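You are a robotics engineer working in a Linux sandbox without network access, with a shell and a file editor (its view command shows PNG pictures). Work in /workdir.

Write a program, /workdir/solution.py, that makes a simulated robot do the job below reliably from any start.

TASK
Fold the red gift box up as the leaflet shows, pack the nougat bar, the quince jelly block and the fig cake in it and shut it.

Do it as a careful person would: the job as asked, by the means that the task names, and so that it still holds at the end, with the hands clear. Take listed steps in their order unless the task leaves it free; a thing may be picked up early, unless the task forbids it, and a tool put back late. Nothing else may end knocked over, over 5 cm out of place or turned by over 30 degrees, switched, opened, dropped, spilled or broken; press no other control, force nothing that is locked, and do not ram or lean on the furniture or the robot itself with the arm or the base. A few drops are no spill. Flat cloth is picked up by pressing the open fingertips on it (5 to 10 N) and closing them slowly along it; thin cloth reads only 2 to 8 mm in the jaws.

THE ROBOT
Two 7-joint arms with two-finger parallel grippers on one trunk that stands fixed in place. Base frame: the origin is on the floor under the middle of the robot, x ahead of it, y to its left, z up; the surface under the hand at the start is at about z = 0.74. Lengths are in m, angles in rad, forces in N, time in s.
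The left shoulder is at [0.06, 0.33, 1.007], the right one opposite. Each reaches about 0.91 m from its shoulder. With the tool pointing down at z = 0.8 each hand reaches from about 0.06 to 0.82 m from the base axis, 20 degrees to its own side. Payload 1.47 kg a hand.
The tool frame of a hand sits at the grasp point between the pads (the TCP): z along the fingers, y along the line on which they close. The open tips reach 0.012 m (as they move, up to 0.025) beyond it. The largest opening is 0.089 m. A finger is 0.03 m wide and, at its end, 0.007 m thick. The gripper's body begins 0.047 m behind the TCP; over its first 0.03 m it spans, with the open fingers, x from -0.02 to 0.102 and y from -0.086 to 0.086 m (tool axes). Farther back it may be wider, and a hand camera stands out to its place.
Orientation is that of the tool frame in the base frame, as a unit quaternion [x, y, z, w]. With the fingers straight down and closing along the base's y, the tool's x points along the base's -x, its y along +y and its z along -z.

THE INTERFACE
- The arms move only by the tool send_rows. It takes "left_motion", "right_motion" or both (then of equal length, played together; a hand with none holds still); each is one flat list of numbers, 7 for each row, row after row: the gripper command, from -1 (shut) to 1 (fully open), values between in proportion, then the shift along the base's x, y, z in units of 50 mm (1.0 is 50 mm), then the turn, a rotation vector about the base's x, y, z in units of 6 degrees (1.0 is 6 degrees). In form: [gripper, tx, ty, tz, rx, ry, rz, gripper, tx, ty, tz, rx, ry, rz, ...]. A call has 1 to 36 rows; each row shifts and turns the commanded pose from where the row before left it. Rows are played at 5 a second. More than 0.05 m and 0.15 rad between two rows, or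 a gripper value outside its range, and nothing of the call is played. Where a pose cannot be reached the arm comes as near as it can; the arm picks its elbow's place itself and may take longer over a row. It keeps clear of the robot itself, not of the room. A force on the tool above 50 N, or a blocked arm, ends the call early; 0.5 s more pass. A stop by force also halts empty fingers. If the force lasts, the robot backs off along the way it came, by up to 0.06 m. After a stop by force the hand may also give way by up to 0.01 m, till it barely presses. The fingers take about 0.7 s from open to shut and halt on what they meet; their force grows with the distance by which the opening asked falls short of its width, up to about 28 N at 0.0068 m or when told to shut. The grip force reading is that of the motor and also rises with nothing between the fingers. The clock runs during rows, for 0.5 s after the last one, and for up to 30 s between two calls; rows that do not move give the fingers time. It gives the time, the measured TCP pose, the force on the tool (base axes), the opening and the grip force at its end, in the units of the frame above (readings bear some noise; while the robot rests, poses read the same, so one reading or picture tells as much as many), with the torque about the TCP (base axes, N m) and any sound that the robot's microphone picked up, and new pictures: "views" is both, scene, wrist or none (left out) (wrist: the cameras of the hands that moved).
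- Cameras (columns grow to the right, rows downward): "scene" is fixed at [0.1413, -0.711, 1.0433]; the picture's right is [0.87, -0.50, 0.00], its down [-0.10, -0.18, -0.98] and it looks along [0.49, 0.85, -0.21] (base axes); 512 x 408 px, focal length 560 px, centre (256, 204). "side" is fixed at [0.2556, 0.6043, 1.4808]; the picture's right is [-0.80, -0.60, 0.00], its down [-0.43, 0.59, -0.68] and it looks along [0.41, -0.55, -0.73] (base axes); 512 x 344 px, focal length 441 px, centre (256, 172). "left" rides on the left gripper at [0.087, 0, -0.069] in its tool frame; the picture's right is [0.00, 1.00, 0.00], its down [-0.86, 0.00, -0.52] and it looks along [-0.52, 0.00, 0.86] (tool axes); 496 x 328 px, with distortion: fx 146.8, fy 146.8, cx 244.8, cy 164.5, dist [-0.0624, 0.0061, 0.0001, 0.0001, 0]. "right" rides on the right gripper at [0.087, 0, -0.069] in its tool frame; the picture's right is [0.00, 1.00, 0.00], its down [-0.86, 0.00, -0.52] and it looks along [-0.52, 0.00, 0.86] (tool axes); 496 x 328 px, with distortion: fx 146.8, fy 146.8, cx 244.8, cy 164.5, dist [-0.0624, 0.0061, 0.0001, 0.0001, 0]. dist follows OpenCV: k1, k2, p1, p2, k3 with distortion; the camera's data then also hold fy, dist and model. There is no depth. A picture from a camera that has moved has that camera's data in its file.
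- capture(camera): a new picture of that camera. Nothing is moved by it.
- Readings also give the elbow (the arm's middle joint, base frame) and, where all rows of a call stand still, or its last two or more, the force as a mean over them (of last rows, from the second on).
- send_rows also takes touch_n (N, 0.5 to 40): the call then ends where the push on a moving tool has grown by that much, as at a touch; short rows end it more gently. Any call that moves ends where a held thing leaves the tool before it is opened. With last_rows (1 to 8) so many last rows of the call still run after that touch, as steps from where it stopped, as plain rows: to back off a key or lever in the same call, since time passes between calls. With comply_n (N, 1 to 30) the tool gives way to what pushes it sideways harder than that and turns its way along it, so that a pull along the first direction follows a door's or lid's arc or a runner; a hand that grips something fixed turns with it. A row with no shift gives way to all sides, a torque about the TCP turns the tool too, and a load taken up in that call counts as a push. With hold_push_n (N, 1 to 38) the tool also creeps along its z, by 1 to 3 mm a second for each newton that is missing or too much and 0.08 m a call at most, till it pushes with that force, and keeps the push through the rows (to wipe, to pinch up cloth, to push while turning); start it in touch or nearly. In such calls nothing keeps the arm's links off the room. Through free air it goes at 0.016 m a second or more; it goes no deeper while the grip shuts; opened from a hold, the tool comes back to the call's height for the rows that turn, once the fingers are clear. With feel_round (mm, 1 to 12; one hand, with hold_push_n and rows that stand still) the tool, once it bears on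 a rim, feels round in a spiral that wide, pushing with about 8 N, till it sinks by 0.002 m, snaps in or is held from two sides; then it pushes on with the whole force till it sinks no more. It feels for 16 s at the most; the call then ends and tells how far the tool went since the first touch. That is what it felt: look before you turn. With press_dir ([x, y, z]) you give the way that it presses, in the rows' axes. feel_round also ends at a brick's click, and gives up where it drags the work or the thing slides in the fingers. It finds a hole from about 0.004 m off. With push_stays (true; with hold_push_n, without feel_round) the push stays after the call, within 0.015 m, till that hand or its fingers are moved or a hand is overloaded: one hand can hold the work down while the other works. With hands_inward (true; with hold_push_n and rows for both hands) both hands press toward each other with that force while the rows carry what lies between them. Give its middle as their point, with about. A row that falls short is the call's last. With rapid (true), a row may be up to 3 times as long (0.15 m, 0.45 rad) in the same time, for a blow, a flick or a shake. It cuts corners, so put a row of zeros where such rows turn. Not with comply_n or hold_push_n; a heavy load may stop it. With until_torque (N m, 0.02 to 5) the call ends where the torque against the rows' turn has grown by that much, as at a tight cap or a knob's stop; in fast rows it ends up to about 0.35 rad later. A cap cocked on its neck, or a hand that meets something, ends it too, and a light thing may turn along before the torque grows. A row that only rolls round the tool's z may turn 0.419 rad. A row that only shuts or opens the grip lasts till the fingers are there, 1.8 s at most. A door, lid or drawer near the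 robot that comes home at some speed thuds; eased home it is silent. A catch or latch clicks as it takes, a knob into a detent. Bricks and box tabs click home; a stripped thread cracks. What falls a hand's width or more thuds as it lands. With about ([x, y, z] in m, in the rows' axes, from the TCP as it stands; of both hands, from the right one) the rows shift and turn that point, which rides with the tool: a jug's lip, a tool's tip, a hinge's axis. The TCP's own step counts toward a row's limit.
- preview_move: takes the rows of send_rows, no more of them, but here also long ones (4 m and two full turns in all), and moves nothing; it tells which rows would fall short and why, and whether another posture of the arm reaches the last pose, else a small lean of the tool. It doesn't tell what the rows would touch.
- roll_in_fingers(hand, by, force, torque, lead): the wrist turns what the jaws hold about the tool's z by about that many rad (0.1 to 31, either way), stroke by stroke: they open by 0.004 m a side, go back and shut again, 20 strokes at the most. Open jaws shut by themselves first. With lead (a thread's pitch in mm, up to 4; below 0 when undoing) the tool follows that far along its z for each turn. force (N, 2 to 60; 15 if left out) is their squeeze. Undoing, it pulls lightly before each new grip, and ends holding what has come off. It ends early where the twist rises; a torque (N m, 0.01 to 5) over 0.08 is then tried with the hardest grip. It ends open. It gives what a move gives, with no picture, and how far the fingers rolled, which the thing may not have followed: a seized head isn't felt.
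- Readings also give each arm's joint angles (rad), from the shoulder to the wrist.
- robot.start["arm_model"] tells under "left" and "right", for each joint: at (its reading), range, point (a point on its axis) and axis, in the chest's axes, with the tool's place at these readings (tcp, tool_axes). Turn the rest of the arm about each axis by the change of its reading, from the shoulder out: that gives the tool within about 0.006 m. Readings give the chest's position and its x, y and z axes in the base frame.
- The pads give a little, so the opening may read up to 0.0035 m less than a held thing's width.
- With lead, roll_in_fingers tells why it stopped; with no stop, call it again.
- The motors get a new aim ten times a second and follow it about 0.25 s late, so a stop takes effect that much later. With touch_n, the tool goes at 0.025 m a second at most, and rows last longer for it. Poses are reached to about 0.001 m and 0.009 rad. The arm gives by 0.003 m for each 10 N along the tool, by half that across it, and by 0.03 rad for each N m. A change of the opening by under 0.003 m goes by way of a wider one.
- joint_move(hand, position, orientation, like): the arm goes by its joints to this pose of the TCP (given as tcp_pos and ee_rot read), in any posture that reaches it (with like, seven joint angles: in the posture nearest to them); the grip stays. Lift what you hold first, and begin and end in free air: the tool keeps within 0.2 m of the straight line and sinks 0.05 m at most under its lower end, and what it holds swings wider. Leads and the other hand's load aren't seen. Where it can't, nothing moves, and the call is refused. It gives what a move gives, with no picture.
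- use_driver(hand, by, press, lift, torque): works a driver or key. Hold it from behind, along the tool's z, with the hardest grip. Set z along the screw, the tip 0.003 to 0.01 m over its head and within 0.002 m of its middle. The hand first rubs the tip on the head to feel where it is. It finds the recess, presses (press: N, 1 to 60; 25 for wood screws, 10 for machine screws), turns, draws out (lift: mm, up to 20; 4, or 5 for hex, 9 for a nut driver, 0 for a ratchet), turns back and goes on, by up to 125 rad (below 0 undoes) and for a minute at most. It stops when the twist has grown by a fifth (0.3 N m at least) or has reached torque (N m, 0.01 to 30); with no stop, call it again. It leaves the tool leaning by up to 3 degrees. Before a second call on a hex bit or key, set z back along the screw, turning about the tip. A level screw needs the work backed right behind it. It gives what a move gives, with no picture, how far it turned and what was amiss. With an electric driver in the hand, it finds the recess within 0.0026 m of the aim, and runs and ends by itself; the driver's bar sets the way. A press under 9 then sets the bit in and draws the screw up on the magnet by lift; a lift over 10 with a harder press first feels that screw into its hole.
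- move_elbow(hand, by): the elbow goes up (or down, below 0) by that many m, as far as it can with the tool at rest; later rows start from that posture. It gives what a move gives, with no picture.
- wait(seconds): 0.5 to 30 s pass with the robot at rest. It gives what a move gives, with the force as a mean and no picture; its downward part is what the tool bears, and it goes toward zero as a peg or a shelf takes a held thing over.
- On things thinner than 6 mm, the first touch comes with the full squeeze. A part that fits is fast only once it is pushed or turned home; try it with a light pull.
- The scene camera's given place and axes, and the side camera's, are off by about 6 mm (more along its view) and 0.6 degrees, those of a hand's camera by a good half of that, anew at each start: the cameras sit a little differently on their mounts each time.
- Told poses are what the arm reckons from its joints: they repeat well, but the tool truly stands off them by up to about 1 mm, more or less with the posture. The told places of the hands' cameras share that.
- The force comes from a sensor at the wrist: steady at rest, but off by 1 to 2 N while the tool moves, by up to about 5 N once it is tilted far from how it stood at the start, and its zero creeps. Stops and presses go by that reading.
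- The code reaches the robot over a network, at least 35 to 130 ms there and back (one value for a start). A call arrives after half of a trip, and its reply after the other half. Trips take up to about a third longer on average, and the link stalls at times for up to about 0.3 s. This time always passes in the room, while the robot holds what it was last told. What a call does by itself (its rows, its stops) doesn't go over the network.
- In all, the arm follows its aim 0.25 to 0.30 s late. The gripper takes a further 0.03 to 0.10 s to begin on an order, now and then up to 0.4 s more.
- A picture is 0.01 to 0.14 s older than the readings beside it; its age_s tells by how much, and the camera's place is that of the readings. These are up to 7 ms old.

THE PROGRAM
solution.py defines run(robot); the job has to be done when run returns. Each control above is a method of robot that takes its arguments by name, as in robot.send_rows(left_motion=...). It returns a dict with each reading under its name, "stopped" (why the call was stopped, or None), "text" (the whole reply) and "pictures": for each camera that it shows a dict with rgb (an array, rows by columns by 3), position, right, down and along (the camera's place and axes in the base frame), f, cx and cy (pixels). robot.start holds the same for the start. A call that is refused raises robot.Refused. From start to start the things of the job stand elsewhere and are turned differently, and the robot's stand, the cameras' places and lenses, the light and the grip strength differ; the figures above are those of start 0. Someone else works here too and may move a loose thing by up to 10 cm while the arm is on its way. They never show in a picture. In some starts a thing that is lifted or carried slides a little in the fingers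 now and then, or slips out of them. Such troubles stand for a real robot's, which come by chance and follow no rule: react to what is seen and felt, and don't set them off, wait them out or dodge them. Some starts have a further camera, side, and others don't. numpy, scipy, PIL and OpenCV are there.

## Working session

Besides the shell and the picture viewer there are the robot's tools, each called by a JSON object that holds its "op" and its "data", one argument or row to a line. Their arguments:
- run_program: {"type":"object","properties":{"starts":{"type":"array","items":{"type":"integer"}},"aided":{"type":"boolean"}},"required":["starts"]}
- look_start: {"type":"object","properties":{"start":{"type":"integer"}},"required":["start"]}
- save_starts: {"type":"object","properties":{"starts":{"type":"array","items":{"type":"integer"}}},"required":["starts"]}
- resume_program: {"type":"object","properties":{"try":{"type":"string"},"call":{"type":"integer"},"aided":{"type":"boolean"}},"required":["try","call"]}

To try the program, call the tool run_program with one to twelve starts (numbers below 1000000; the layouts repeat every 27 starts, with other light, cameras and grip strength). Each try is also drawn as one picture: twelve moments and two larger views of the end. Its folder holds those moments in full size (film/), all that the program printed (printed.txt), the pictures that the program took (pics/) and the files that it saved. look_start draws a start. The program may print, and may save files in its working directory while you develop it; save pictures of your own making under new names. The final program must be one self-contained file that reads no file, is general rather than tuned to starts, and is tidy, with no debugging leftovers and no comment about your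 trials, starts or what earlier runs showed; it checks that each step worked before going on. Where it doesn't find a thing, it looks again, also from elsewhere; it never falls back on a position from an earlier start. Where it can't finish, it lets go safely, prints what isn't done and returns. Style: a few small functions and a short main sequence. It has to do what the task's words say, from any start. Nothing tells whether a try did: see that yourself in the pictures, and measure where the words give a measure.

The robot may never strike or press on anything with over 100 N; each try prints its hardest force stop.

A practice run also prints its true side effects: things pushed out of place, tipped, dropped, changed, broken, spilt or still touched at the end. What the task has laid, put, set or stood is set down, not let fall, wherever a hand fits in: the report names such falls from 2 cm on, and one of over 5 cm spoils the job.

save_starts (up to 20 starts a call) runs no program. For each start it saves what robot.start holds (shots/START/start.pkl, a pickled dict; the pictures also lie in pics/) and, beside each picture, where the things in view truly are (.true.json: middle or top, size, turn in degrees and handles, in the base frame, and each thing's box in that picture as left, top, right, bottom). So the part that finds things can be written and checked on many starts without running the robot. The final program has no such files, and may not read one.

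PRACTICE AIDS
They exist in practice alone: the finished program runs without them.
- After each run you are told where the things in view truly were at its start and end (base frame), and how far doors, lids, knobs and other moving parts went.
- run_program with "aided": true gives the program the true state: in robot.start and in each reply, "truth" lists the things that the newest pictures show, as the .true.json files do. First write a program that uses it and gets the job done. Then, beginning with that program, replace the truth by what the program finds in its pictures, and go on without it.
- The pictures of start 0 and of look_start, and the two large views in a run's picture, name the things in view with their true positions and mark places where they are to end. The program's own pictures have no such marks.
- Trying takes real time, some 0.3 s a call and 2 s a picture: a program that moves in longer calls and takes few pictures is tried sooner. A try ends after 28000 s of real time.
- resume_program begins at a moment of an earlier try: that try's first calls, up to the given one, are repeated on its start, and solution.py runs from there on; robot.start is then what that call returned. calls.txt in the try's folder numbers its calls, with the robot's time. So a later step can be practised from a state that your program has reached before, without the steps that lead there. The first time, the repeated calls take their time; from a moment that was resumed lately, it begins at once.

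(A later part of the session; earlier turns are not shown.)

{"op": "run_program", "data": {
  "starts": [112,118,119,121],
  "aided": true
}}

```text
start 112: the program ran to its end; ended at 1136 s after 579 calls; force stops 0; side effects: none; picture: runs/060_start112/film.png
truly, at the start (base frame, m): red gift box middle [0.561, -0.011, 0.741], turned 18.0 degrees; nougat bar middle [0.637, -0.19, 0.748], turned 103.0 degrees; red gift box inside top [0.559, -0.007, 0.743], turned 18.0 degrees; quince jelly block middle [0.732, -0.157, 0.748], turned 157.0 degrees; fig cake middle [0.539, 0.357, 0.748], turned -6.0 degrees; red gift box left front ear middle [0.49, -0.115, 0.741], turned to -0.0 degrees (shut 90.0, open 0.0); red gift box left wall top middle [0.418, -0.058, 0.741], turned to -0.0 degrees (shut 90.0, open 0.0); red gift box left outer wall middle [0.451, -0.047, 0.741], turned to -0.0 degrees (shut 90.0, open 0.0); red gift box left inner wall middle [0.386, -0.069, 0.741], turned to -0.0 degrees (shut 90.0, open 0.0); red gift box front wall middle [0.585, -0.085, 0.741], turned to 0.0 degrees (shut 90.0, open 0.0); short peg middle [0.521, -0.4, 0.778], turned 90.0 degrees; long peg middle [0.569, -0.4, 0.798], turned 90.0 degrees; red gift box left back ear middle [0.442, 0.03, 0.741], turned to 0.0 degrees (shut 90.0, open 0.0); short peg middle [0.521, -0.436, 0.778], turned 90.0 degrees; long peg middle [0.569, -0.436, 0.798], turned 90.0 degrees; red gift box tuck flap middle [0.489, 0.205, 0.741], turned to -0.0 degrees (shut 90.0, open 0.0)
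truly, at the end (base frame, m): red gift box middle [0.45, 0.075, 0.741], turned -90.0 degrees; nougat bar middle [0.436, 0.075, 0.751], turned -90.0 degrees; red gift box inside top [0.454, 0.075, 0.743], turned -90.0 degrees; quince jelly block middle [0.472, 0.038, 0.751], turned 91.0 degrees; fig cake middle [0.474, 0.11, 0.751], turned 91.0 degrees; red gift box right wall top middle [0.451, -0.006, 0.804], turned to 94.2 degrees (shut 90.0, open 0.0); red gift box right lid wing middle [0.453, 0.002, 0.779], turned to 89.0 degrees (shut 90.0, open 0.0); red gift box right outer wall middle [0.451, -0.009, 0.773], turned to 89.6 degrees (shut 90.0, open 0.0); red gift box right front ear middle [0.422, -0.006, 0.773], turned to 89.3 degrees (shut 90.0, open 0.0); red gift box right inner wall middle [0.451, -0.002, 0.773], turned to 85.1 degrees (shut 90.0, open 0.0); red gift box right back ear middle [0.477, -0.005, 0.771], turned to 89.4 degrees (shut 90.0, open 0.0); red gift box lid middle [0.451, 0.075, 0.802], turned to 92.2 degrees (shut 90.0, open 0.0); red gift box tuck flap middle [0.406, 0.074, 0.772], turned to 87.2 degrees (shut 90.0, open 0.0); red gift box front wall middle [0.401, 0.074, 0.773], turned to 84.9 degrees (shut 90.0, open 0.0); red gift box back wall middle [0.496, 0.075, 0.773], turned to 90.7 degrees (shut 90.0, open 0.0); red gift box left wall top middle [0.45, 0.155, 0.804], turned to 94.3 degrees (shut 90.0, open 0.0)
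truly, parts that move: red gift box left front ear turns from 90 (shut) to 0 (open) degrees: -0 at the start, -20.7 to 162.3 on the way, 89.4 at the end; red gift box left wall top turns from 90 (shut) to 0 (open) degrees: -0 at the start, -0 to 96.2 on the way, 94.3 at the end; red gift box left outer wall turns from 90 (shut) to 0 (open) degrees: -0 at the start, -0.1 to 90.9 on the way, 89.6 at the end; red gift box left inner wall turns from 90 (shut) to 0 (open) degrees: -0 at the start, -0 to 110.5 on the way, 85.1 at the end; red gift box front wall turns from 90 (shut) to 0 (open) degrees: 0 at the start, 0 to 143.9 on the way, 84.9 at the end; red gift box left back ear turns from 90 (shut) to 0 (open) degrees: 0 at the start, -21.7 to 158.2 on the way, 89.4 at the end; red gift box tuck flap turns from 90 (shut) to 0 (open) degrees: -0 at the start, -0 to 123.7 on the way, 87.2 at the end; red gift box right lid wing turns from 90 (shut) to 0 (open) degrees: 0 at the start, -12.2 to 149.9 on the way, 89 at the end

start 118: the program ran to its end; ended at 1117 s after 563 calls; force stops 0; side effects: none; picture: runs/060_start118/film.png
truly, at the start (base frame, m): red gift box middle [0.627, 0.058, 0.741], turned 64.0 degrees; nougat bar middle [0.451, -0.227, 0.748], turned -38.0 degrees; red gift box inside top [0.623, 0.06, 0.743], turned 64.0 degrees; quince jelly block middle [0.6, -0.202, 0.748], turned -3.0 degrees; fig cake middle [0.658, 0.319, 0.748], turned -33.0 degrees; red gift box right lid wing middle [0.53, 0.211, 0.741], turned to 0.0 degrees (shut 90.0, open 0.0); red gift box tuck flap middle [0.423, 0.158, 0.741], turned to -0.0 degrees (shut 90.0, open 0.0); red gift box lid middle [0.488, 0.126, 0.741], turned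 to -0.0 degrees (shut 90.0, open 0.0); red gift box right back ear middle [0.602, 0.182, 0.741], turned to 0.0 degrees (shut 90.0, open 0.0); red gift box back wall middle [0.557, 0.093, 0.741], turned to -0.0 degrees (shut 90.0, open 0.0); red gift box left inner wall middle [0.546, -0.107, 0.741], turned to -0.0 degrees (shut 90.0, open 0.0); cross head middle [0.525, 0.395, 0.753], turned 135.0 degrees; red gift box left wall top middle [0.561, -0.076, 0.741], turned to -0.0 degrees (shut 90.0, open 0.0); red gift box left lid wing middle [0.447, 0.041, 0.741], turned to 0.0 degrees (shut 90.0, open 0.0); red gift box left back ear middle [0.514, 0.002, 0.741], turned to 0.0 degrees (shut 90.0, open 0.0); red gift box left outer wall middle [0.576, -0.045, 0.741], turned to -0.0 degrees (shut 90.0, open 0.0)
truly, at the end (base frame, m): red gift box middle [0.454, 0.077, 0.741], turned -90.0 degrees; nougat bar middle [0.439, 0.078, 0.751], turned 90.0 degrees; red gift box inside top [0.458, 0.077, 0.743], turned -90.0 degrees; quince jelly block middle [0.479, 0.042, 0.751], turned 90.0 degrees; fig cake middle [0.477, 0.114, 0.751], turned -90.0 degrees; red gift box right wall top middle [0.453, -0.003, 0.804], turned to 94.1 degrees (shut 90.0, open 0.0); red gift box right lid wing middle [0.456, 0.005, 0.779], turned to 89.0 degrees (shut 90.0, open 0.0); red gift box right outer wall middle [0.453, -0.006, 0.773], turned to 89.6 degrees (shut 90.0, open 0.0); red gift box right front ear middle [0.425, -0.003, 0.773], turned to 89.4 degrees (shut 90.0, open 0.0); red gift box right inner wall middle [0.453, 0.001, 0.773], turned to 85.2 degrees (shut 90.0, open 0.0); red gift box right back ear middle [0.479, -0.003, 0.771], turned to 89.4 degrees (shut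 90.0, open 0.0); red gift box lid middle [0.455, 0.077, 0.802], turned to 92.3 degrees (shut 90.0, open 0.0); red gift box tuck flap middle [0.41, 0.078, 0.772], turned to 87.1 degrees (shut 90.0, open 0.0); red gift box front wall middle [0.405, 0.078, 0.773], turned to 85.9 degrees (shut 90.0, open 0.0); red gift box back wall middle [0.5, 0.077, 0.773], turned to 90.6 degrees (shut 90.0, open 0.0); red gift box left wall top middle [0.454, 0.157, 0.804], turned to 94.5 degrees (shut 90.0, open 0.0)
truly, parts that move: red gift box right lid wing turns from 90 (shut) to 0 (open) degrees: 0 at the start, -10.7 to 147.9 on the way, 89 at the end; red gift box tuck flap turns from 90 (shut) to 0 (open) degrees: -0 at the start, -0 to 123.2 on the way, 87.1 at the end; red gift box lid turns from 90 (shut) to 0 (open) degrees: -0 at the start, -0.3 to 92.3 on the way, 92.3 at the end; red gift box right back ear turns from 90 (shut) to 0 (open) degrees: 0 at the start, -18.3 to 160.8 on the way, 89.4 at the end; red gift box back wall turns from 90 (shut) to 0 (open) degrees: -0 at the start, -0 to 144.4 on the way, 90.6 at the end; red gift box left inner wall turns from 90 (shut) to 0 (open) degrees: -0 at the start, -0 to 110.7 on the way, 84.8 at the end; red gift box left wall top turns from 90 (shut) to 0 (open) degrees: -0 at the start, -0 to 95.2 on the way, 94.5 at the end; red gift box left lid wing turns from 90 (shut) to 0 (open) degrees: 0 at the start, 0 to 148.2 on the way, 89 at the end

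start 119: the program ran to its end; ended at 1173 s after 595 calls; force stops 0; side effects: none; picture: runs/060_start119/film.png
truly, at the start (base frame, m): red gift box middle [0.564, -0.002, 0.741], turned -59.0 degrees; nougat bar middle [0.757, -0.184, 0.748], turned 71.0 degrees; red gift box inside top [0.568, 0.0, 0.743], turned -59.0 degrees; quince jelly block middle [0.802, -0.29, 0.748], turned -1.0 degrees; fig cake middle [0.715, 0.246, 0.748], turned 27.0 degrees; red gift box left inner wall middle [0.469, 0.155, 0.741], turned to -0.0 degrees (shut 90.0, open 0.0); red gift box left wall top middle [0.486, 0.126, 0.741], turned to -0.0 degrees (shut 90.0, open 0.0); red gift box left outer wall middle [0.505, 0.096, 0.741], turned to -0.0 degrees (shut 90.0, open 0.0); red gift box left front ear middle [0.447, 0.044, 0.741], turned to -0.0 degrees (shut 90.0, open 0.0); red gift box left back ear middle [0.578, 0.123, 0.741], turned to 0.0 degrees (shut 90.0, open 0.0); red gift box front wall middle [0.498, -0.043, 0.741], turned to 0.0 degrees (shut 90.0, open 0.0); red gift box left lid wing middle [0.646, 0.158, 0.741], turned to 0.0 degrees (shut 90.0, open 0.0); red gift box back wall middle [0.631, 0.038, 0.741], turned to -0.0 degrees (shut 90.0, open 0.0); red gift box right front ear middle [0.551, -0.128, 0.741], turned to -0.0 degrees (shut 90.0, open 0.0); cross head middle [0.575, 0.345, 0.753], turned 135.0 degrees; red gift box lid middle [0.696, 0.078, 0.741], turned to -0.0 degrees (shut 90.0, open 0.0)
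truly, at the end (base frame, m): red gift box middle [0.458, -0.066, 0.741], turned -89.0 degrees; nougat bar middle [0.444, -0.069, 0.751], turned -89.0 degrees; quince jelly block middle [0.483, -0.1, 0.751], turned -90.0 degrees; fig cake middle [0.482, -0.03, 0.751], turned 92.0 degrees; red gift box left wall top middle [0.457, 0.014, 0.804], turned to 94.4 degrees (shut 90.0, open 0.0); red gift box left lid wing middle [0.46, 0.006, 0.779], turned to 89.0 degrees (shut 90.0, open 0.0); red gift box left outer wall middle [0.457, 0.017, 0.773], turned to 89.6 degrees (shut 90.0, open 0.0); red gift box left front ear middle [0.428, 0.013, 0.773], turned to 89.4 degrees (shut 90.0, open 0.0); red gift box left inner wall middle [0.457, 0.01, 0.773], turned to 84.9 degrees (shut 90.0, open 0.0); red gift box left back ear middle [0.483, 0.014, 0.771], turned to 89.4 degrees (shut 90.0, open 0.0); red gift box lid middle [0.459, -0.066, 0.802], turned to 92.3 degrees (shut 90.0, open 0.0); red gift box tuck flap middle [0.415, -0.067, 0.772], turned to 87.1 degrees (shut 90.0, open 0.0); red gift box front wall middle [0.409, -0.067, 0.773], turned to 85.7 degrees (shut 90.0, open 0.0); red gift box back wall middle [0.504, -0.066, 0.773], turned to 90.6 degrees (shut 90.0, open 0.0); red gift box right wall top middle [0.46, -0.147, 0.804], turned to 94.0 degrees (shut 90.0, open 0.0); red gift box right outer wall middle [0.46, -0.15, 0.773], turned to 89.6 degrees (shut 90.0, open 0.0)
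truly, parts that move: red gift box left inner wall turns from 90 (shut) to 0 (open) degrees: -0 at the start, -0 to 110.1 on the way, 84.9 at the end; red gift box left wall top turns from 90 (shut) to 0 (open) degrees: -0 at the start, -0 to 96.3 on the way, 94.4 at the end; red gift box left outer wall turns from 90 (shut) to 0 (open) degrees: -0 at the start, -0.1 to 91.1 on the way, 89.6 at the end; red gift box left front ear turns from 90 (shut) to 0 (open) degrees: -0 at the start, -25.9 to 162.3 on the way, 89.4 at the end; red gift box left back ear turns from 90 (shut) to 0 (open) degrees: 0 at the start, -19.3 to 158.3 on the way, 89.4 at the end; red gift box front wall turns from 90 (shut) to 0 (open) degrees: 0 at the start, 0 to 145.9 on the way, 85.7 at the end; red gift box left lid wing turns from 90 (shut) to 0 (open) degrees: 0 at the start, -15.9 to 147.5 on the way, 89 at the end; red gift box back wall turns from 90 (shut) to 0 (open) degrees: -0 at the start, -0 to 144.7 on the way, 90.6 at the end

start 121: the program ran to its end; ended at 1174 s after 603 calls; force stops 0; side effects: none; picture: runs/060_start121/film.png
truly, at the start (base frame, m): red gift box middle [0.523, -0.07, 0.741], turned -75.0 degrees; nougat bar middle [0.67, -0.273, 0.748], turned -138.0 degrees; red gift box inside top [0.527, -0.069, 0.743], turned -75.0 degrees; quince jelly block middle [0.612, -0.401, 0.748], turned 100.0 degrees; fig cake middle [0.589, 0.143, 0.748], turned -176.0 degrees; red gift box right front ear middle [0.474, -0.186, 0.741], turned to -0.0 degrees (shut 90.0, open 0.0); red gift box right inner wall middle [0.569, -0.248, 0.741], turned to -0.0 degrees (shut 90.0, open 0.0); red gift box right wall top middle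 [0.561, -0.215, 0.741], turned to -0.0 degrees (shut 90.0, open 0.0); red gift box right outer wall middle [0.552, -0.181, 0.741], turned to -0.0 degrees (shut 90.0, open 0.0); red gift box front wall middle [0.448, -0.089, 0.741], turned to 0.0 degrees (shut 90.0, open 0.0); red gift box left inner wall middle [0.477, 0.108, 0.741], turned to -0.0 degrees (shut 90.0, open 0.0); red gift box left front ear middle [0.424, 0.008, 0.741], turned to -0.0 degrees (shut 90.0, open 0.0); red gift box left wall top middle [0.485, 0.075, 0.741], turned to -0.0 degrees (shut 90.0, open 0.0); red gift box right back ear middle [0.622, -0.148, 0.741], turned to 0.0 degrees (shut 90.0, open 0.0); red gift box left outer wall middle [0.494, 0.041, 0.741], turned to -0.0 degrees (shut 90.0, open 0.0); short peg middle [0.571, -0.55, 0.778], turned 90.0 degrees
truly, at the end (base frame, m): red gift box middle [0.456, -0.067, 0.741], turned -90.0 degrees; nougat bar middle [0.442, -0.068, 0.751], turned 88.0 degrees; red gift box inside top [0.46, -0.067, 0.743], turned -90.0 degrees; quince jelly block middle [0.476, -0.104, 0.751], turned -93.0 degrees; fig cake middle [0.48, -0.031, 0.751], turned 91.0 degrees; red gift box left wall top middle [0.457, 0.013, 0.804], turned to 94.8 degrees (shut 90.0, open 0.0); red gift box left lid wing middle [0.459, 0.005, 0.779], turned to 89.0 degrees (shut 90.0, open 0.0); red gift box left outer wall middle [0.457, 0.016, 0.773], turned to 89.6 degrees (shut 90.0, open 0.0); red gift box left inner wall middle [0.457, 0.009, 0.773], turned to 84.6 degrees (shut 90.0, open 0.0); red gift box left front ear middle [0.429, 0.013, 0.772], turned to 89.4 degrees (shut 90.0, open 0.0); red gift box left back ear middle [0.483, 0.013, 0.771],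 turned to 89.4 degrees (shut 90.0, open 0.0); red gift box lid middle [0.457, -0.067, 0.802], turned to 92.2 degrees (shut 90.0, open 0.0); red gift box tuck flap middle [0.413, -0.067, 0.772], turned to 87.3 degrees (shut 90.0, open 0.0); red gift box front wall middle [0.408, -0.067, 0.773], turned to 87.2 degrees (shut 90.0, open 0.0); red gift box back wall middle [0.502, -0.067, 0.773], turned to 90.8 degrees (shut 90.0, open 0.0); red gift box right wall top middle [0.456, -0.147, 0.804], turned to 94.4 degrees (shut 90.0, open 0.0)
truly, parts that move: red gift box right front ear turns from 90 (shut) to 0 (open) degrees: -0 at the start, -15.8 to 161.3 on the way, 89.4 at the end; red gift box right inner wall turns from 90 (shut) to 0 (open) degrees: -0 at the start, -0 to 110.6 on the way, 84.9 at the end; red gift box right wall top turns from 90 (shut) to 0 (open) degrees: -0 at the start, -0 to 97.8 on the way, 94.4 at the end; red gift box right outer wall turns from 90 (shut) to 0 (open) degrees: -0 at the start, -0 to 90.9 on the way, 89.6 at the end; red gift box front wall turns from 90 (shut) to 0 (open) degrees: 0 at the start, 0 to 142.3 on the way, 87.2 at the end; red gift box left inner wall turns from 90 (shut) to 0 (open) degrees: -0 at the start, -0 to 110.4 on the way, 84.6 at the end; red gift box left front ear turns from 90 (shut) to 0 (open) degrees: -0 at the start, -15.8 to 160.7 on the way, 89.4 at the end; red gift box left wall top turns from 90 (shut) to 0 (open) degrees: -0 at the start, -0 to 97.7 on the way, 94.8 at the end
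```

```bash
cd /workdir; python3 dev/brief.py 060 | cut -c1-400 | head -80
```

```text
#### 060_start112
[14] == make_room 15.8 | [63] == fold_long_walls 111.8 | [89] tuck=16 | [102] front=21(23) | [128] back=13 | [132] peek swung front=86 back=128 lid=9 tuck=23 lwing=0 rwing=0 [0.3, 0.4, 0.6] 0 [470, 68, -91] 0 holder [113, 3, 14] | [143] == fold_sides 303.1 | [151] [469, 67, -91] ERR 0.9, -0.8, 0.3 0.61  | [248] riw=20 | pinched:69.2/76.9 | [272] HEARD click | press8:80.8/76.9 | press11.5:85.9/75.8
#### 060_start118
[14] == make_room 16.5 | [63] == fold_long_walls 114.9 | [90] tuck=19 | [103] front=21 | [128] back=13 tuck=22 | [132] peek swung front=87 back=128 lid=9 tuck=24 lwing=0 rwing=0 [0.9, 0.3, 0.4] 0.4 [471, 66, -91] 0 holder [114, 2, 14] | [142] tuck=19(22) | [143] == fold_sides 304.9 | [248] riw=21 | pinched:69.3/76.9 | [272] HEARD click | press8:79.8/75.8 | press11.5:87.1/75.7 | [311] liw=19 | pinc
#### 060_start119
[14] == make_room 17.6 | [49] == fold_long_walls 87.5 | [76] tuck=18 | [89] front=23(21) | [114] back=13 tuck=24 | [118] peek swung front=87 back=128 lid=9 tuck=24 lwing=0 rwing=0 [0.5, -0.2, 0.5] 0 [472, -66, -89] 0 holder [113, 4, 14] | [128] [472, -66, -89] ERR 2.5, -0.9, -1.1 0.60 tuck=20(24) | [129] == fold_sides 280.9 | [137] [470, -64, -89] ERR -1.1, -0.6, -1.0 0.61  | [236] liw=19 | pinche
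#### 060_start121
[14] == make_room 16.8 | [28] == fold_long_walls 50.4 | [54] tuck=16 | [67] front=21 | [90] back=13 tuck=21 | [94] peek swung front=85 back=128 lid=9 tuck=22 lwing=0 rwing=0 [0, -0.2, 1] 0.3 [475, -70, -87] 0 holder [115, 2, 14] | [104] tuck=18(21) | [105] == fold_sides 241.3 | [210] liw=22 | pinched:69.7/77.0 | [233] HEARD click | press8:82.4/76.4 | press11.5:85.5/75.7 | [272] riw=20 | pinched:69
```

View /workdir/runs/060_start112/film.png

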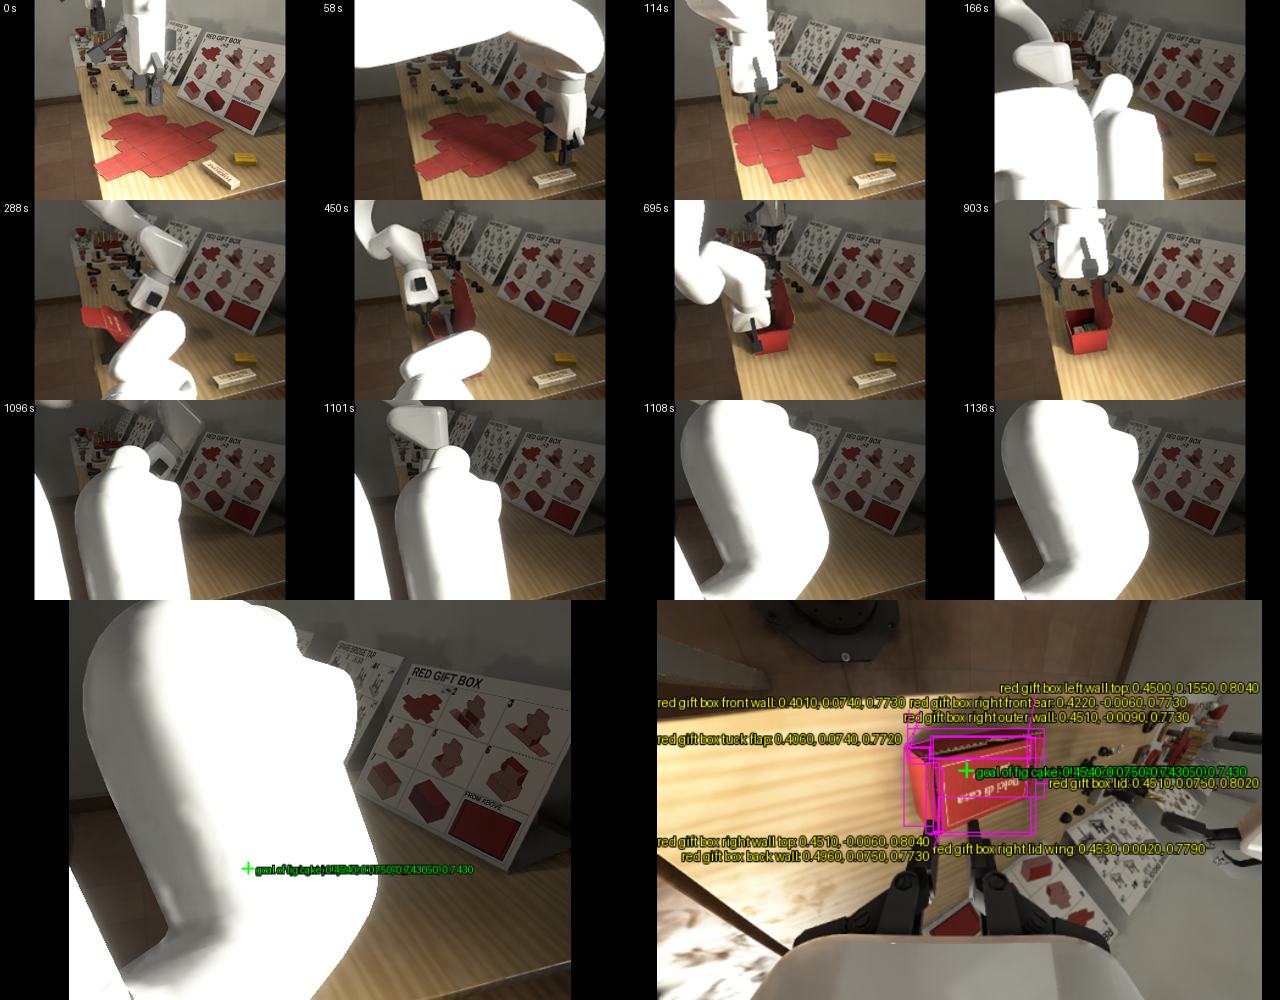

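```bash
cd /workdir; cat src/core.py src/main.py
```

```text
import re

import numpy as np
from scipy.spatial.transform import Rotation as Rot

TABLE = 740.0
CARD = 3.0
TIP = 24.5
OPEN = 88.9
ELBOW_UP = np.array([0.3, 0.0, -0.2, 2.0, 0.0, 1.2, -2.9])
ELBOW_OUT = np.array([-1.3, 1.0, 1.8, 2.0, -0.9, 1.5, -2.3])


LOG = PEEK = TAB = print


class Unfinished(Exception):
    """A step could not be done."""


def insist(what, step, tries=3):
    """Repeats a step until it reports success."""
    if not any(step() for _ in range(tries)):
        raise Unfinished(what)


def sd(a):
    return np.sin(np.radians(a))


def cd(a):
    return np.cos(np.radians(a))


def spin(a):
    return np.array([[cd(a), -sd(a)], [sd(a), cd(a)]])


def wrap(a, period=360):
    return (a + period / 2) % period - period / 2


def attitude(pose):
    """A pose is TCP x, y, z, the hand's lean along x and y, and the camera's bearing."""
    lx, ly, bearing = pose[3:]
    return Rot.from_rotvec([-ly, lx, 0], degrees=True) * Rot.from_euler('xz', [180, bearing], degrees=True)


def tip_reach(gap):
    """How far the fingertips stand out beyond the TCP at this opening."""
    return TIP - 54.4 + np.sqrt(55 ** 2 - (gap / 2 - 8.2) ** 2)


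def rows_needed(a, b, step, turn):
    d = b - a
    return int(np.ceil(max(np.linalg.norm(d[:3]) / step, (np.hypot(*d[3:5]) + abs(d[5])) / turn, 1e-3) - 1e-6))


class Frame:
    """A place on the table; with side -1 its x axis is mirrored, so that +x is the left hand's side."""

    def __init__(self, x, y, yaw, side=1):
        self.origin, self.yaw, self.side = np.array([x, y, TABLE]), yaw, side
        self.axes = np.eye(3)
        self.axes[:2, :2] = spin(yaw) * [side, 1]

    def of(self, hand):
        return Frame(*self.origin[:2], self.yaw, hand.side)

    def point(self, q):
        return self.origin + np.asarray(q, float) @ self.axes.T

    def local(self, p):
        return (p - self.origin) @ self.axes

    def pose(self, q, lean=(0, 0), turn=0, at=(0, 0, TIP)):
        """The pose that puts the tool's point `at` on q; turn swings the camera from the front inward."""
        pose = np.r_[0, 0, 0, self.axes[:2, :2] @ lean, self.yaw + 270 - self.side * turn]
        pose[:3] = self.point(q) - attitude(pose).apply(np.multiply(at, [1, self.side, 1]))
        return pose


ROOM = Frame(0, 0, -90)


class Hand:
    def __init__(self, rig, name, side):
        self.rig, self.name, self.side, self.loaded = rig, name, side, False
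        self.gap = self.read('finger_gap') * 1000
        self.mount, self.wood = np.zeros(6), np.zeros(3)
        self.pose = np.r_[0, 0, 0, 0, 0, 180 - side * 150]
        self.sync()

    def read(self, key):
        return np.array(self.rig.reply[f'{self.name}_{key}'])

    def measured(self):
        rot = Rot.from_quat(self.read('ee_rot'))
        up = -rot.apply([0, 0, 1])
        lean = up[:2] / max(np.hypot(*up[:2]), 1e-9) * np.degrees(np.arccos(np.clip(up[2], -1, 1)))
        x = (Rot.from_rotvec([lean[1], -lean[0], 0], degrees=True) * rot).apply([1, 0, 0])
        bearing = self.pose[5] + wrap(np.degrees(np.arctan2(x[1], x[0])) - self.pose[5])
        return np.r_[self.read('tcp_pos') * 1000, lean, bearing]

    def sync(self):
        self.pose = self.measured()

    def where(self, frame, at=(0, 0, TIP)):
        pose = self.measured()
        return frame.local(pose[:3] + attitude(pose).apply(np.multiply(at, [1, frame.side, 1])))

    def steps(self, way, step, turn):
        poses = [self.pose]
        for pose in way:
            poses += list(np.linspace(poses[-1], pose, rows_needed(poses[-1], pose, step, turn) + 1)[1:])
        return poses[1:]

    def rows(self, stages):
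        poses = [self.pose] + [pose for pose, _ in stages]
        return [[np.clip(2 * gap / OPEN - 1, -1, 1), *((b - a)[:3] / 50),
                 *((attitude(b) * attitude(a).inv()).as_rotvec(degrees=True) / 6)]
                for a, (b, gap) in zip(poses, stages)]

    def follow(self, stages, **options):
        """Plays one row for each pair of pose and opening; False if the robot stopped on the way."""
        while stages:
            self.gap = stages[:36][-1][1]
            if self.rig.send({self.name + '_motion': self.rows(stages[:36])}, **options):
                self.pose, stages = stages[:36][-1][0], stages[36:]
                if 'out of reach' in self.rig.reply['text']:
                    self.sync()
                continue
            self.sync()
            slip = re.search(r'row (\d+).*left the tool', self.rig.reply['stopped'])
            if not slip or self.loaded:
                return False
            (pose, gap), *stages = stages[int(slip[1]) - 1:]
            stages = [(p, gap) for p in self.steps([pose], 15, 5)] + stages
        if 'hold_push_n' in options:
            self.sync()
        return True

    def go(self, *way, gap=None, step=30, turn=8, rest=0, **options):
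        poses = self.steps(way, step, turn)
        poses += (poses[-1:] or [self.pose]) * rest
        return self.follow([(pose, self.gap if gap is None else gap) for pose in poses], **options)

    def fly(self, *way, **options):
        """Moves through free air and takes out what the arm is left short."""
        done = self.go(*way, **options)
        self.sync()
        if done and np.linalg.norm((self.pose - way[-1])[:3]) > 0.5:
            done = self.go(way[-1])
        return done

    def touch(self, pose, force=2, step=1.0):
        """Creeps toward the pose; True if something was met."""
        return not self.go(pose, touch_n=force, step=step)

    def posture(self, bearing, out):
        """Joint angles that suit this bearing, between elbow up (0) and elbow out (1)."""
        joints = ELBOW_UP + (ELBOW_OUT - ELBOW_UP) * [out > 0, out, out > 0, 0, out, out, out]
        joints[6] += np.radians(self.side * (180 - bearing))
        return joints

    def hub(self, bearing):
        """A pose high up on the hand's own side, with the wrist turned well within its range."""
        return ROOM.of(self).pose([300, 545, 270], turn=np.clip(self.side * (180 - bearing), 30, 290), at=(0, 0, 0))

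    def jump(self, pose, out=0):
        try:
            self.rig.reply = self.rig.robot.joint_move(hand=self.name, position=list(pose[:3] / 1000), orientation=list(attitude(pose).as_quat()),
                                                       like=list(self.posture(pose[5], out)))
            self.pose = pose
        except self.rig.robot.Refused:
            self.go(pose)
        self.sync()

    def unwind(self, bearing, out=0):
        """Takes a fresh posture by the joints, as the arm would wind itself up over many moves of the tool."""
        self.go(self.hub(self.pose[5]), step=40)
        self.jump(self.hub(bearing), out)

    def shifted(self, d):
        return self.pose + np.r_[d, 0, 0, 0]

    def rise(self, height):
        self.sync()
        self.go(self.shifted([0, 0, max(TABLE + height - self.pose[2], 1)]), step=20)
        self.sync()


class Rig:
    def __init__(self, robot):
        self.robot, self.reply, self.clicks = robot, robot.start, 0
        self.left, self.right = Hand(self, 'left', -1), Hand(self, 'right', 1)
        self.left.other, self.right.other = self.right, self.left
        self.hands = self.left, self.right

    def nearest(self, place):
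        return self.left if place[1] > 0 else self.right

    def send(self, motions, **options):
        flat = {k: [float(v) for row in rows for v in row] for k, rows in motions.items()}
        self.reply = self.robot.send_rows(**flat, **options)
        self.clicks += 'click' in str(self.reply.get('heard'))
        return not self.reply['stopped']

    def wait(self, seconds):
        self.reply = self.robot.wait(seconds=seconds)

    def both(self, poses, gap=0, step=30, rest=0, **options):
        """Moves the two hands together; poses lists pairs of left and right poses."""
        ways = [[], []]
        for pair in poses:
            starts = [way[-1] if way else hand.pose for way, hand in zip(ways, self.hands)]
            n = max(rows_needed(a, b, step, 8) for a, b in zip(starts, pair))
            for way, a, b in zip(ways, starts, pair):
                way += list(np.linspace(a, b, n + 1)[1:])
        ways = [way + way[-1:] * rest for way in ways]
        for k in range(0, len(ways[0]), 36):
            parts = [[(pose, gap) for pose in way[k:k + 36]] for way in ways]
            done = self.send({h.name + '_motion': h.rows(part) for h, part in zip(self.hands, parts)}, **options)
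            for hand, part in zip(self.hands, parts):
                hand.pose, hand.gap = part[-1]
                if not done or 'out of reach' in self.reply['text']:
                    hand.sync()
            if not done:
                return False
        return True
from carry import *

SIDE_VIEW = (190, -10, 170), 55, 90


def make_room(rig, box, table):
    """Moves the sweets out of the way and slides the blank to where both hands can work on it."""
    def park(name):
        for _ in range(4):
            place, lane = table.seek(rig, name), table.lane(box.place, goal)
            hand = rig.nearest(place - box.place)
            spot = table.room(name, lane, hand.side)
            if not (lane & table.top.paint([rectangle(place, SWEETS[name])])).any() or np.linalg.norm((spot - place)[:2]) < 8:
                break
            shift(hand, box, table, name, spot)

    def slid():
        for name in SWEETS:
            park(name)
        slide(rig, box, table, goal)
        return box.away(goal) < 12

    box.state[2] = wrap(box.state[2] + 90) - 90
    goal = table.work_place
    LOG('front', table.front, goal)
    insist('sliding the box into reach', slid, 7)


def pin(hand, box, spot, lean):
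    """Holds the card down, and has the other hand look whether it is held at the right spot."""
    hand.rise(130)
    held = hold(hand, box, spot, (lean, 0))
    box.look(hand.other, (120, 60, 180), 0)
    return held and np.linalg.norm(hand.where(box.of(hand))[:2] - spot) < 20


def lift(hand, box, crease, plane, rim, look):
    """Pries a flat flap up, so that a finger can get behind it."""
    def lifted():
        pry(plane(), *rim)
        hand.rise(110)
        box.expect(crease, 15, 8)
        box.look(hand, *look)
        return box[crease] > 9

    insist(f'lifting the {crease}', lifted, 4)


def fold_long_walls(rig, box, table):
    hand = rig.nearest(table.work_place)
    holder = hand.other

    def base_held():
        if box.away(table.work_place) > 20:
            holder.rise(170)
            make_room(rig, box, table)
        box.ready(hand)
        box.ready(holder, 0)
        return pin(holder, box, (10, 30), 38) and box.away(table.work_place) <= 20

    def front_stands():
        fold_front(Edge(hand, box, FRONT, 35))
        box.expect('front wall', 82)
        box.ready(hand)
        insist('holding the box down', lambda: pin(holder, box, (122, 0), 47))
        return box['front wall'] > 70

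    def back_raised():
        swing(Edge(hand, box, BACK, 10), box.lid_angles, 56, 24)
        hand.rise(170)
        box.expect('back wall', 14, 8)
        box.expect('lid', 2, 3, False)
        box.look(hand, (120, 120, 200), 0)
        return box['back wall'] + box['lid'] > 6

    def back_stands():
        fold_back(Edge(hand, box, BACK, 10), box.lid_angles)
        box.expect('back wall', 86)
        box.expect('lid', 6, 6)
        box.look(hand, (180, 20, 250))
        return box['back wall'] > 72

    insist('holding the box down', base_held)
    lift(hand, box, 'tuck', lambda: Edge(hand, box, BACK, 20), (255, 56, 52), ((110, 130, 160), 0))
    lift(hand, box, 'front wall', lambda: Edge(hand, box, FRONT, 32), (108.7, 62, 50, 11), ((110, -20, 160), 0))
    insist('folding the front wall up', front_stands)
    insist('lifting the back wall', back_raised)
    insist('folding the back wall up', back_stands)
    holder.rise(150)


def clamp_by(hand, box, table):
    def clamped():
        box.look(hand, (170, -50, 200))
        return clamp(hand, box, table.work_place - [15, 0, 0])

    box.ready(hand.other)
    box.ready(hand)
    insist('holding the box by its front wall', clamped)
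    box.expect('front wall', 87, 2, False)
    box.look(hand.other)


def fold_ears(hand, box):
    def folded():
        place = box.place
        fold_ear(hand, box, face)
        box.expect(ear, 93)
        box.look(hand, (170, 0, 120), 60, 90)
        box.state[:3] = (box.place + place) / 2
        return box[ear] > 70

    box.ready(hand, 90)
    for face, ear in (-1, f'{hand.name} front ear'), (1, f'{hand.name} back ear'):
        insist(f'folding the {ear} in', folded)


def fold_side(hand, box):
    box.ready(hand)
    lift(hand, box, f'{hand.name} inner wall', lambda: Blade(hand, box, OUT, -15), (215, 66, 52), ())
    raise_wall(Blade(hand, box, OUT, -15))
    box.ready(hand, 0)
    insist(f'locking the {hand.name} side wall', lambda: roll_wall(hand, box), 2)
    for crease in 'outer wall', 'wall top', 'inner wall':
        box.expect(f'{hand.name} {crease}', 90, 1, False)


def fold_sides(rig, box, table):
    """All four ears go in before a side is locked, as a locked side leaves the long walls no play."""
    hand = rig.nearest(table.work_place)
    clamp_by(hand.other, box, table)
    fold_ears(hand, box)
    unclamp(hand.other)
    clamp_by(hand, box, table)
    fold_ears(hand.other, box)
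    fold_side(hand.other, box)
    unclamp(hand)
    clamp_by(hand.other, box, table)
    fold_side(hand, box)
    unclamp(hand.other)
    stand_by(hand.other, box)
    stand_by(hand, box)
    box.measure(*rig.hands)


def pack_sweets(rig, box, table):
    for name in SWEETS:
        insist(f'packing the {name}', lambda: pack(rig, box, table, name), 7)


def steady_by(hand, box):
    def steadied():
        hand.rise(150)
        box.ready(hand, 0)
        met = steady(hand, box)
        box.look(hand.other, *SIDE_VIEW)
        return met and np.linalg.norm(hand.where(box.of(hand))[:2] - [89, -14]) < 8

    hand.other.rise(150)
    box.ready(hand.other, 90)
    insist('holding the box down', steadied)


def fold_lid_flaps(rig, box, table):
    """The tuck flap comes first, as folded wings would be in the way of the hand that bends it."""
    hand = rig.nearest(table.work_place).other

    def tuck_folded():
        box.ready(hand, 250)
        fold_tuck(hand, box, *box.lid_angles)
        box.expect('tuck', 74, 6)
        box.ready(hand, 90)
        box.look(hand, *SIDE_VIEW)
        return box['tuck'] > 55

    def wing_folded():
        fold_wing(hand, box, box['lid'])
        box.expect(f'{hand.name} wing', 90)
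        box.look(hand, *SIDE_VIEW)
        return box[f'{hand.name} wing'] > 75

    steady_by(hand.other, box)
    insist('folding the tuck flap', tuck_folded)
    insist(f'folding the {hand.name} wing', wing_folded)
    steady_by(hand, box)
    hand = hand.other
    insist(f'folding the {hand.name} wing', wing_folded)


def close(rig, box, table):
    def pressed():
        level = press_lid(hand, box)
        box.expect('lid', 90)
        box.look(hand)
        return level and box['lid'] > 80

    hand = rig.nearest(table.work_place)
    box.ready(hand)
    shut(hand, box, *box.lid_angles)
    box.expect('lid', 86)
    box.expect('tuck', 90, 1, False)
    box.look(hand)
    insist('shutting the lid', pressed)


STAGES = make_room, fold_long_walls, fold_sides, pack_sweets, fold_lid_flaps, close


def run(robot):
    rig = Rig(robot)
    try:
        views = survey(rig)
        box = Box(rig, views)
        table = Table(views, box.place)
        for stage in STAGES:
            stage(rig, box, table)
    except (Unfinished, robot.Refused) as step:
        for hand in rig.hands:
            unclamp(hand)
        print(f'Not done: {step}, and all that follows it.')
```

```bash
cd /workdir; cat src/see.py
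```

```text
import cv2
from core import *

NAMES = {1: 'right', -1: 'left'}


def mirrored(half):
    return half + [(-x, y) for x, y in half[::-1]]


def panels():
    """Each panel of the blank: the panel it hangs on, a point of its crease, its outward direction and its outline."""
    found = {'base': (None, (0, 0), (0, 0), mirrored([(83.25, -46.5), (83.25, 46.5)])),
             'front wall': ('base', (0, -46.5), (0, -1), mirrored([(80, -46.5), (80, -108.7), (10, -108.7), (7, -101.6), (1, -98.7)])),
             'back wall': ('base', (0, 46.5), (0, 1), mirrored([(80, 46.5), (80, 109.4)])),
             'lid': ('back wall', (0, 109.4), (0, 1), mirrored([(72, 109.4), (72, 199)])),
             'tuck': ('lid', (0, 199), (0, 1), mirrored([(67.5, 199), (67.5, 237), (65, 246), (58.5, 252.5), (49.5, 255)]))}
    ear = np.array([(80, 49.5), (119, 49.5), (122, 53), (122, 91), (97, 106), (80, 106.5)])
    flaps = {'front ear': ('front wall', ear * [1, -1]), 'back ear': ('back wall', ear),
             'wing': ('lid', [(72, 112), (80, 113), (97, 120), (110, 130), (126, 149), (126, 171.5), (72, 192.5)]),
             'outer wall': ('base', [(83.25, -47), (146.3, -47), (146.3, 47), (83.25, 47)]),
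             'wall top': ('outer wall', [(146.3, -43.5), (153.1, -43.5), (153.1, 43.5), (146.3, 43.5)]),
             'inner wall': ('wall top', [(153.1, -43.3), (213, -40.5), (213, 40.5), (153.1, 43.3)])}
    for side, name in NAMES.items():
        for flap, (parent, outline) in flaps.items():
            outline = np.multiply(outline, [side, 1])
            found[f'{name} {flap}'] = (parent if parent in found else f'{name} {parent}', (outline[0, 0], 0), (side, 0), outline)
    return found


def rim(outline, step=4):
    corners = np.array(outline, float)
    sides = [np.linspace(a, b, int(np.hypot(*(b - a)) // step) + 1, endpoint=False) for a, b in zip(corners, np.roll(corners, -1, 0))]
    return np.pad(np.vstack(sides), [(0, 0), (0, 1)])


def normals(points):
    """The outward directions along a closed outline."""
    along = (np.roll(points, -1, 0) - np.roll(points, 1, 0)) * np.sign(cv2.contourArea(points.astype('f4'), True))
    return along[:, ::-1] * [1, -1] / (np.linalg.norm(along, axis=1, keepdims=True) + 1e-9)


PANELS = panels()
CREASES = list(PANELS)[1:]
RIMS = [rim(panel[3]) for panel in PANELS.values()]
OUTWARD = [normals(points[:, :2]) for points in RIMS]


def placed(state):
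    """Turn and shift of every panel's middle plane; a state is x, y, yaw and the angle of every crease."""
    turn = np.eye(3)
    turn[:2, :2] = spin(state[2])
    found = {'base': (turn, np.array([*state[:2], TABLE + CARD / 2]))}
    for name, a in zip(CREASES, np.radians(state[3:])):
        parent, point, (x, y), _ = PANELS[name]
        k = np.array([[0, 0, -x], [0, 0, -y], [x, y, 0]])
        fold, point = np.eye(3) + np.sin(a) * k + (1 - np.cos(a)) * k @ k, np.array([*point, 0])
        turn, shift = found[parent]
        found[name] = turn @ fold, shift + turn @ (point - fold @ point)
    return list(found.values())


def block(x, y, z):
    return [(a, b, c) for a in x for b in y for c in z]


HOUSING = np.array(block((76, 113), (-15, 15), (-62, -100)))


def gripper_parts(gap):
    """Rough convex hulls of a gripper, in its tool frame."""
    parts = [block((-16, 16), (s * gap / 2, s * (gap / 2 + 9)), [tip_reach(gap)]) + block((-16, 16), (s * gap / 2, s * (gap / 2 + 14)), [-18])
             for s in (1, -1)]
    parts += [block((-16, 16), (0, s * (gap / 2 + 17)), [-20]) + block((-16, 16), (0, s * (gap / 3 + 60)), (-45, -70)) for s in (1, -1)]
    parts += [block((-24, 24), (-55, 55), [-47]) + block((-47, 40), (-50, 50), (-100, -330))]
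    share = np.linspace(0, 1, 7)[:, None, None, None]
    return [(share * part + (1 - share) * part[:, None]).reshape(-1, 3) for part in map(np.array, parts)]


class View:
    """A picture of a hand's camera, with the pixels marked that the grippers hide."""

    def __init__(self, hand):
        picture = hand.rig.robot.capture(camera=hand.name)['pictures'][hand.name]
        self.name, self.lens, self.mount, self.wood = hand.name, picture, hand.mount, hand.wood
        self.place = np.array(picture['position']) * 1000
        self.axes = np.array([picture[k] for k in ('right', 'down', 'along')])
        self.rgb = picture['rgb'].astype('f4')
        self.chroma = self.rgb @ np.float32([1, -2, 1])
        self.red = cv2.blur(self.chroma, (2, 2)) / (cv2.blur(self.rgb.sum(2), (2, 2)) + 30)
        hidden = np.zeros(self.red.shape, 'u1')
        for each in hand, hand.other:
            pose = each.measured()
            for part in gripper_parts(each.read('finger_gap') * 1000) + [HOUSING] * (each is not hand):
                part = pose[:3] + attitude(pose).apply(part)
                part = part[(part - self.place) @ self.axes[2] > 0.25 * np.linalg.norm(part - self.place, axis=1)]
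                if len(part):
                    cv2.fillConvexPoly(hidden, cv2.convexHull(self.pixels(part).astype('i4')), 1)
        self.clear = 1 - cv2.dilate(hidden, np.ones((11, 11), 'u1'))

    def pixels(self, points):
        q = (points - self.place) @ self.axes.T - self.mount[:3]
        q = q + np.cross(np.radians(self.mount[3:]), q)
        q = q[..., :2] / np.maximum(q[..., 2:], np.linalg.norm(q, axis=-1, keepdims=True) / 5)
        r2, (k1, k2, *_) = (q * q).sum(-1, keepdims=True), self.lens['dist']
        return q * (1 + k1 * r2 + k2 * r2 * r2) * [self.lens['f'], self.lens['fy']] + [self.lens['cx'], self.lens['cy']]

    def faces(self, planes):
        """Pixels of the rims of all panels, each on the face of the card that bounds it in the picture."""
        found = []
        for points, out, (turn, shift) in zip(RIMS, OUTWARD, planes):
            eye = (self.place - shift) @ turn
            face = np.sign(eye[2]) * np.where(((eye - points)[:, :2] * out).sum(1) > 0, -0.5, 1)
            found.append((points + np.outer(face, [0, 0, CARD / 2])) @ turn.T + shift)
        return self.pixels(np.vstack(found))

    def cover(self, planes):
        rims = np.split(self.faces(planes), np.cumsum([len(points) for points in RIMS])[:-1])
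        mask = np.zeros(self.red.shape, 'u1')
        for points in rims:
            cv2.fillPoly(mask, [np.round(points * 8).astype('i4')], 1, shift=3)
        return mask, rims

    def edges(self, planes, reach):
        """For the rim points on the box's outline: their numbers, their normals, and where red ends in the picture."""
        mask, rims = self.cover(planes)
        points, out = np.vstack(rims), np.vstack([normals(points) for points in rims])
        along = out[:, ::-1] * [-1, 1]

        def across(image, offsets, aside=0):
            return sample(image, (points + aside * along)[:, None] + out[:, None] * np.array(offsets)[:, None])

        t = np.arange(-reach - 1, reach + 1.1, 0.5)
        fall = sum(across(self.chroma, t - 1, k) - across(self.chroma, t + 1, k) for k in (-1, 0, 1))
        fits = (across(self.red, t - 2) > 0.17) & (across(self.red, t + 2) < 0.15) & (across(self.clear, t) > 0)
        score = (fall * fits * np.exp(-t * t / reach ** 2))[:, 1:-1] * ((fall[:, 1:-1] >= fall[:, :-2]) & (fall[:, 1:-1] > fall[:, 2:]))
        due = (across(mask, [2, 3.5, 5]).max(1) == 0) & (across(mask, [-1.5, -3]).min(1) > 0) & (across(self.clear, [-3, 3]).min(1) > 0)
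        index = np.flatnonzero(due & (score.max(1) > 0))
        best = score[index].argmax(1) + 1
        a, b, c = (fall[index, best + k] for k in (-1, 0, 1))
        return index, out[index], points[index] + out[index] * (t[best] + 0.25 * (a - c) / (a - 2 * b + c))[:, None], due.sum()


def sample(image, pixels):
    pixels = pixels.astype('f4')
    return cv2.remap(image, pixels[..., 0], pixels[..., 1], cv2.INTER_LINEAR)


def fit(views, state, spread, mounts=None):
    """Lays the box's outline on the red edges. Given mounts, also learns how each camera sits on its hand.
    Returns the state and the share of the outline that was found."""
    cameras = list(mounts or {})
    prior = np.concatenate([state, [0], *[np.zeros(6) for _ in cameras]])
    spread = np.concatenate([spread, [0.3], *[[3, 3, 3, 0.4, 0.4, 0.4] for _ in cameras]])
    n, p = len(state), prior.copy()

    def misses(p, matches):
        planes = placed(p[:n])
        for k, name in enumerate(cameras):
            mounts[name][:] = p[n + 1 + 6 * k:][:6]
        return np.concatenate([((view.faces(planes)[index] - seen) * out).sum(1) + p[n] for view, (index, out, seen, _) in zip(views, matches)])

    for reach in 12, 10, 7, 5, 3, 3, 2:
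        matches = [view.edges(placed(p[:n]), reach) for view in views]
        miss = misses(p, matches)
        slope = np.array([(misses(p + step, matches) - miss) * 100 for step in np.diag(spread / 100)]).T
        step = np.zeros(len(p))
        for _ in range(5):
            weight = 1 / (1 + ((miss + slope @ step) * 4 / reach) ** 2) ** 2 / max(reach / 3, 1) ** 2
            step = -np.linalg.solve(slope.T * weight @ slope + np.eye(len(p)), slope.T * weight @ miss + (p - prior) / spread)
        p += step * spread
    return p[:n], np.sum(np.abs(misses(p, matches)) < 1) / max(sum(match[3] for match in matches), 30)


def search(views, state, far, swing):
    """The place, within far and swing of the state's, where most of the box falls on red."""
    inside = [points[::6] * 0.85 + points.mean(0) * 0.15 for points in RIMS]
    cloud = np.vstack([points @ turn.T + shift for points, (turn, shift) in zip(inside, placed(np.r_[0, 0, 0, state[3:]]))])
    maps = [cv2.blur(np.where(view.clear, (view.red > 0.17) - 0.6, 0).astype('f4'), (5, 5)) for view in views]
    state = state.copy()
    for far, swing, step in (far, swing, 18), (18, 9, 4):
        shifts = np.mgrid[-far:far + 1:step, -far:far + 1:step, 0:1].reshape(3, -1).T + [*state[:2], 0]
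        yaws = state[2] + np.arange(-swing, swing + 1, step / 2)
        scores = [sum(sample(image, view.pixels(shifts[:, None] + np.c_[cloud[:, :2] @ spin(yaw).T, cloud[:, 2]])).sum(1)
                      for view, image in zip(views, maps)) for yaw in yaws]
        k, m = np.unravel_index(np.argmax(scores), np.shape(scores))
        state[:3] = *shifts[m, :2], yaws[k]
    return state


def survey(rig, height=200):
    """Views of the whole table from both hands, each looking four ways."""
    for hand in rig.hands:
        hand.jump(hand.hub(180))
    views = []
    for (y, x, z), turn in ((150, 520, 15), 0), ((190, 560, -5), 90), ((170, 580, -5), 180), ((130, 560, -15), 270):
        rig.both([[ROOM.of(hand).pose([y, x, height + z], turn=turn) for hand in rig.hands]], rest=1)
        views += map(View, rig.hands)
    return views


def likeliest(views, state, index):
    """The angle of one crease at which the box covers the most red and the least else."""
    votes = [view.clear * ((view.red > 0.17) - 0.5) for view in views]

    def score(angle):
        planes = placed(np.r_[state[:index], angle, state[index + 1:]])
        return sum((view.cover(planes)[0] * vote).sum() for view, vote in zip(views, votes))

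    return max(range(0, 121, 10), key=score)


class Box:
    """What is known of the box: where it lies and how far each crease is folded."""

    def __init__(self, rig, views):
        self.doubt, self.unchecked = np.full(len(CREASES), 0.3), []
        self.state = search(views[:2] + views[-2:], np.r_[540, 20, 0, np.zeros(len(CREASES))], 220, 180)
        self.state, share = fit(views, self.state, np.r_[10, 10, 5, self.doubt / 30], {hand.name: hand.mount for hand in rig.hands})
        if share < 0.5:
            raise Unfinished('finding the flat box')

    def __getitem__(self, crease):
        return self.state[3 + CREASES.index(crease)]

    def expect(self, crease, angle, doubt=4, check=True):
        """Notes where a step should have left a crease, for the next look to check."""
        k = CREASES.index(crease)
        self.state[3 + k], self.doubt[k] = angle, doubt
        self.unchecked += [3 + k] * check

    @property
    def place(self):
        return self.state[:3].copy()

    @property
    def lid_angles(self):
        return self['back wall'], self['lid'], self['tuck']

    def away(self, place):
        return np.linalg.norm((self.place - place) * [1, 1, 2])

    def of(self, hand):
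        return Frame(*self.place, hand.side)

    def raised(self):
        points = np.vstack([points[::3] @ turn.T + shift for points, (turn, shift) in zip(RIMS, placed(self.state))])
        return points[points[:, 2] > TABLE + 25]

    def measure(self, *hands):
        """Brings the state up to date from where the hands are; returns how far the box has moved."""
        views, spread, before = [View(hand) for hand in hands], np.r_[6, 6, 4, self.doubt], self.place
        found = fit(views, self.state, spread)
        while self.unchecked:
            index, state = self.unchecked.pop(0), self.state.copy()
            state[index] = likeliest(views, found[0], index)
            if abs(state[index] - found[0][index]) > 12:
                other = fit(views, state, spread)
                if other[1] > found[1] + 0.04:
                    found, self.state = other, state
        if found[1] < 0.55:
            other = fit(views, search(views, self.state, 126, 36), spread)
            found = other if other[1] > max(found[1] + 0.15, 0.6) else found
        if found[1] < 0.3:
            found = self.state, found[1]
        (self.state, self.share), self.views = found, views
        return self.away(before)

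    def ready(self, hand, turn=270):
        """Brings the hand beside the box; the less it is turned, the farther out the elbow has to be."""
        pose, out = self.of(hand).pose([200, -30, 200], turn=turn), max(1 - turn / 240, 0)
        hand.go(np.r_[pose[:5], hand.hub(hand.pose[5])[5]], step=40)
        if np.abs(hand.posture(pose[5], out) - hand.read('joint angles')).max() > 0.8:
            hand.unwind(pose[5], out)
        hand.go(pose, step=40)

    def look(self, hand, at=(170, -10, 190), lean=10, turn=270):
        for _ in range(3):
            hand.go(self.of(hand).pose(at, (lean, 0), turn), gap=OPEN, rest=2)
            if self.measure(hand) < 30:
                break
```

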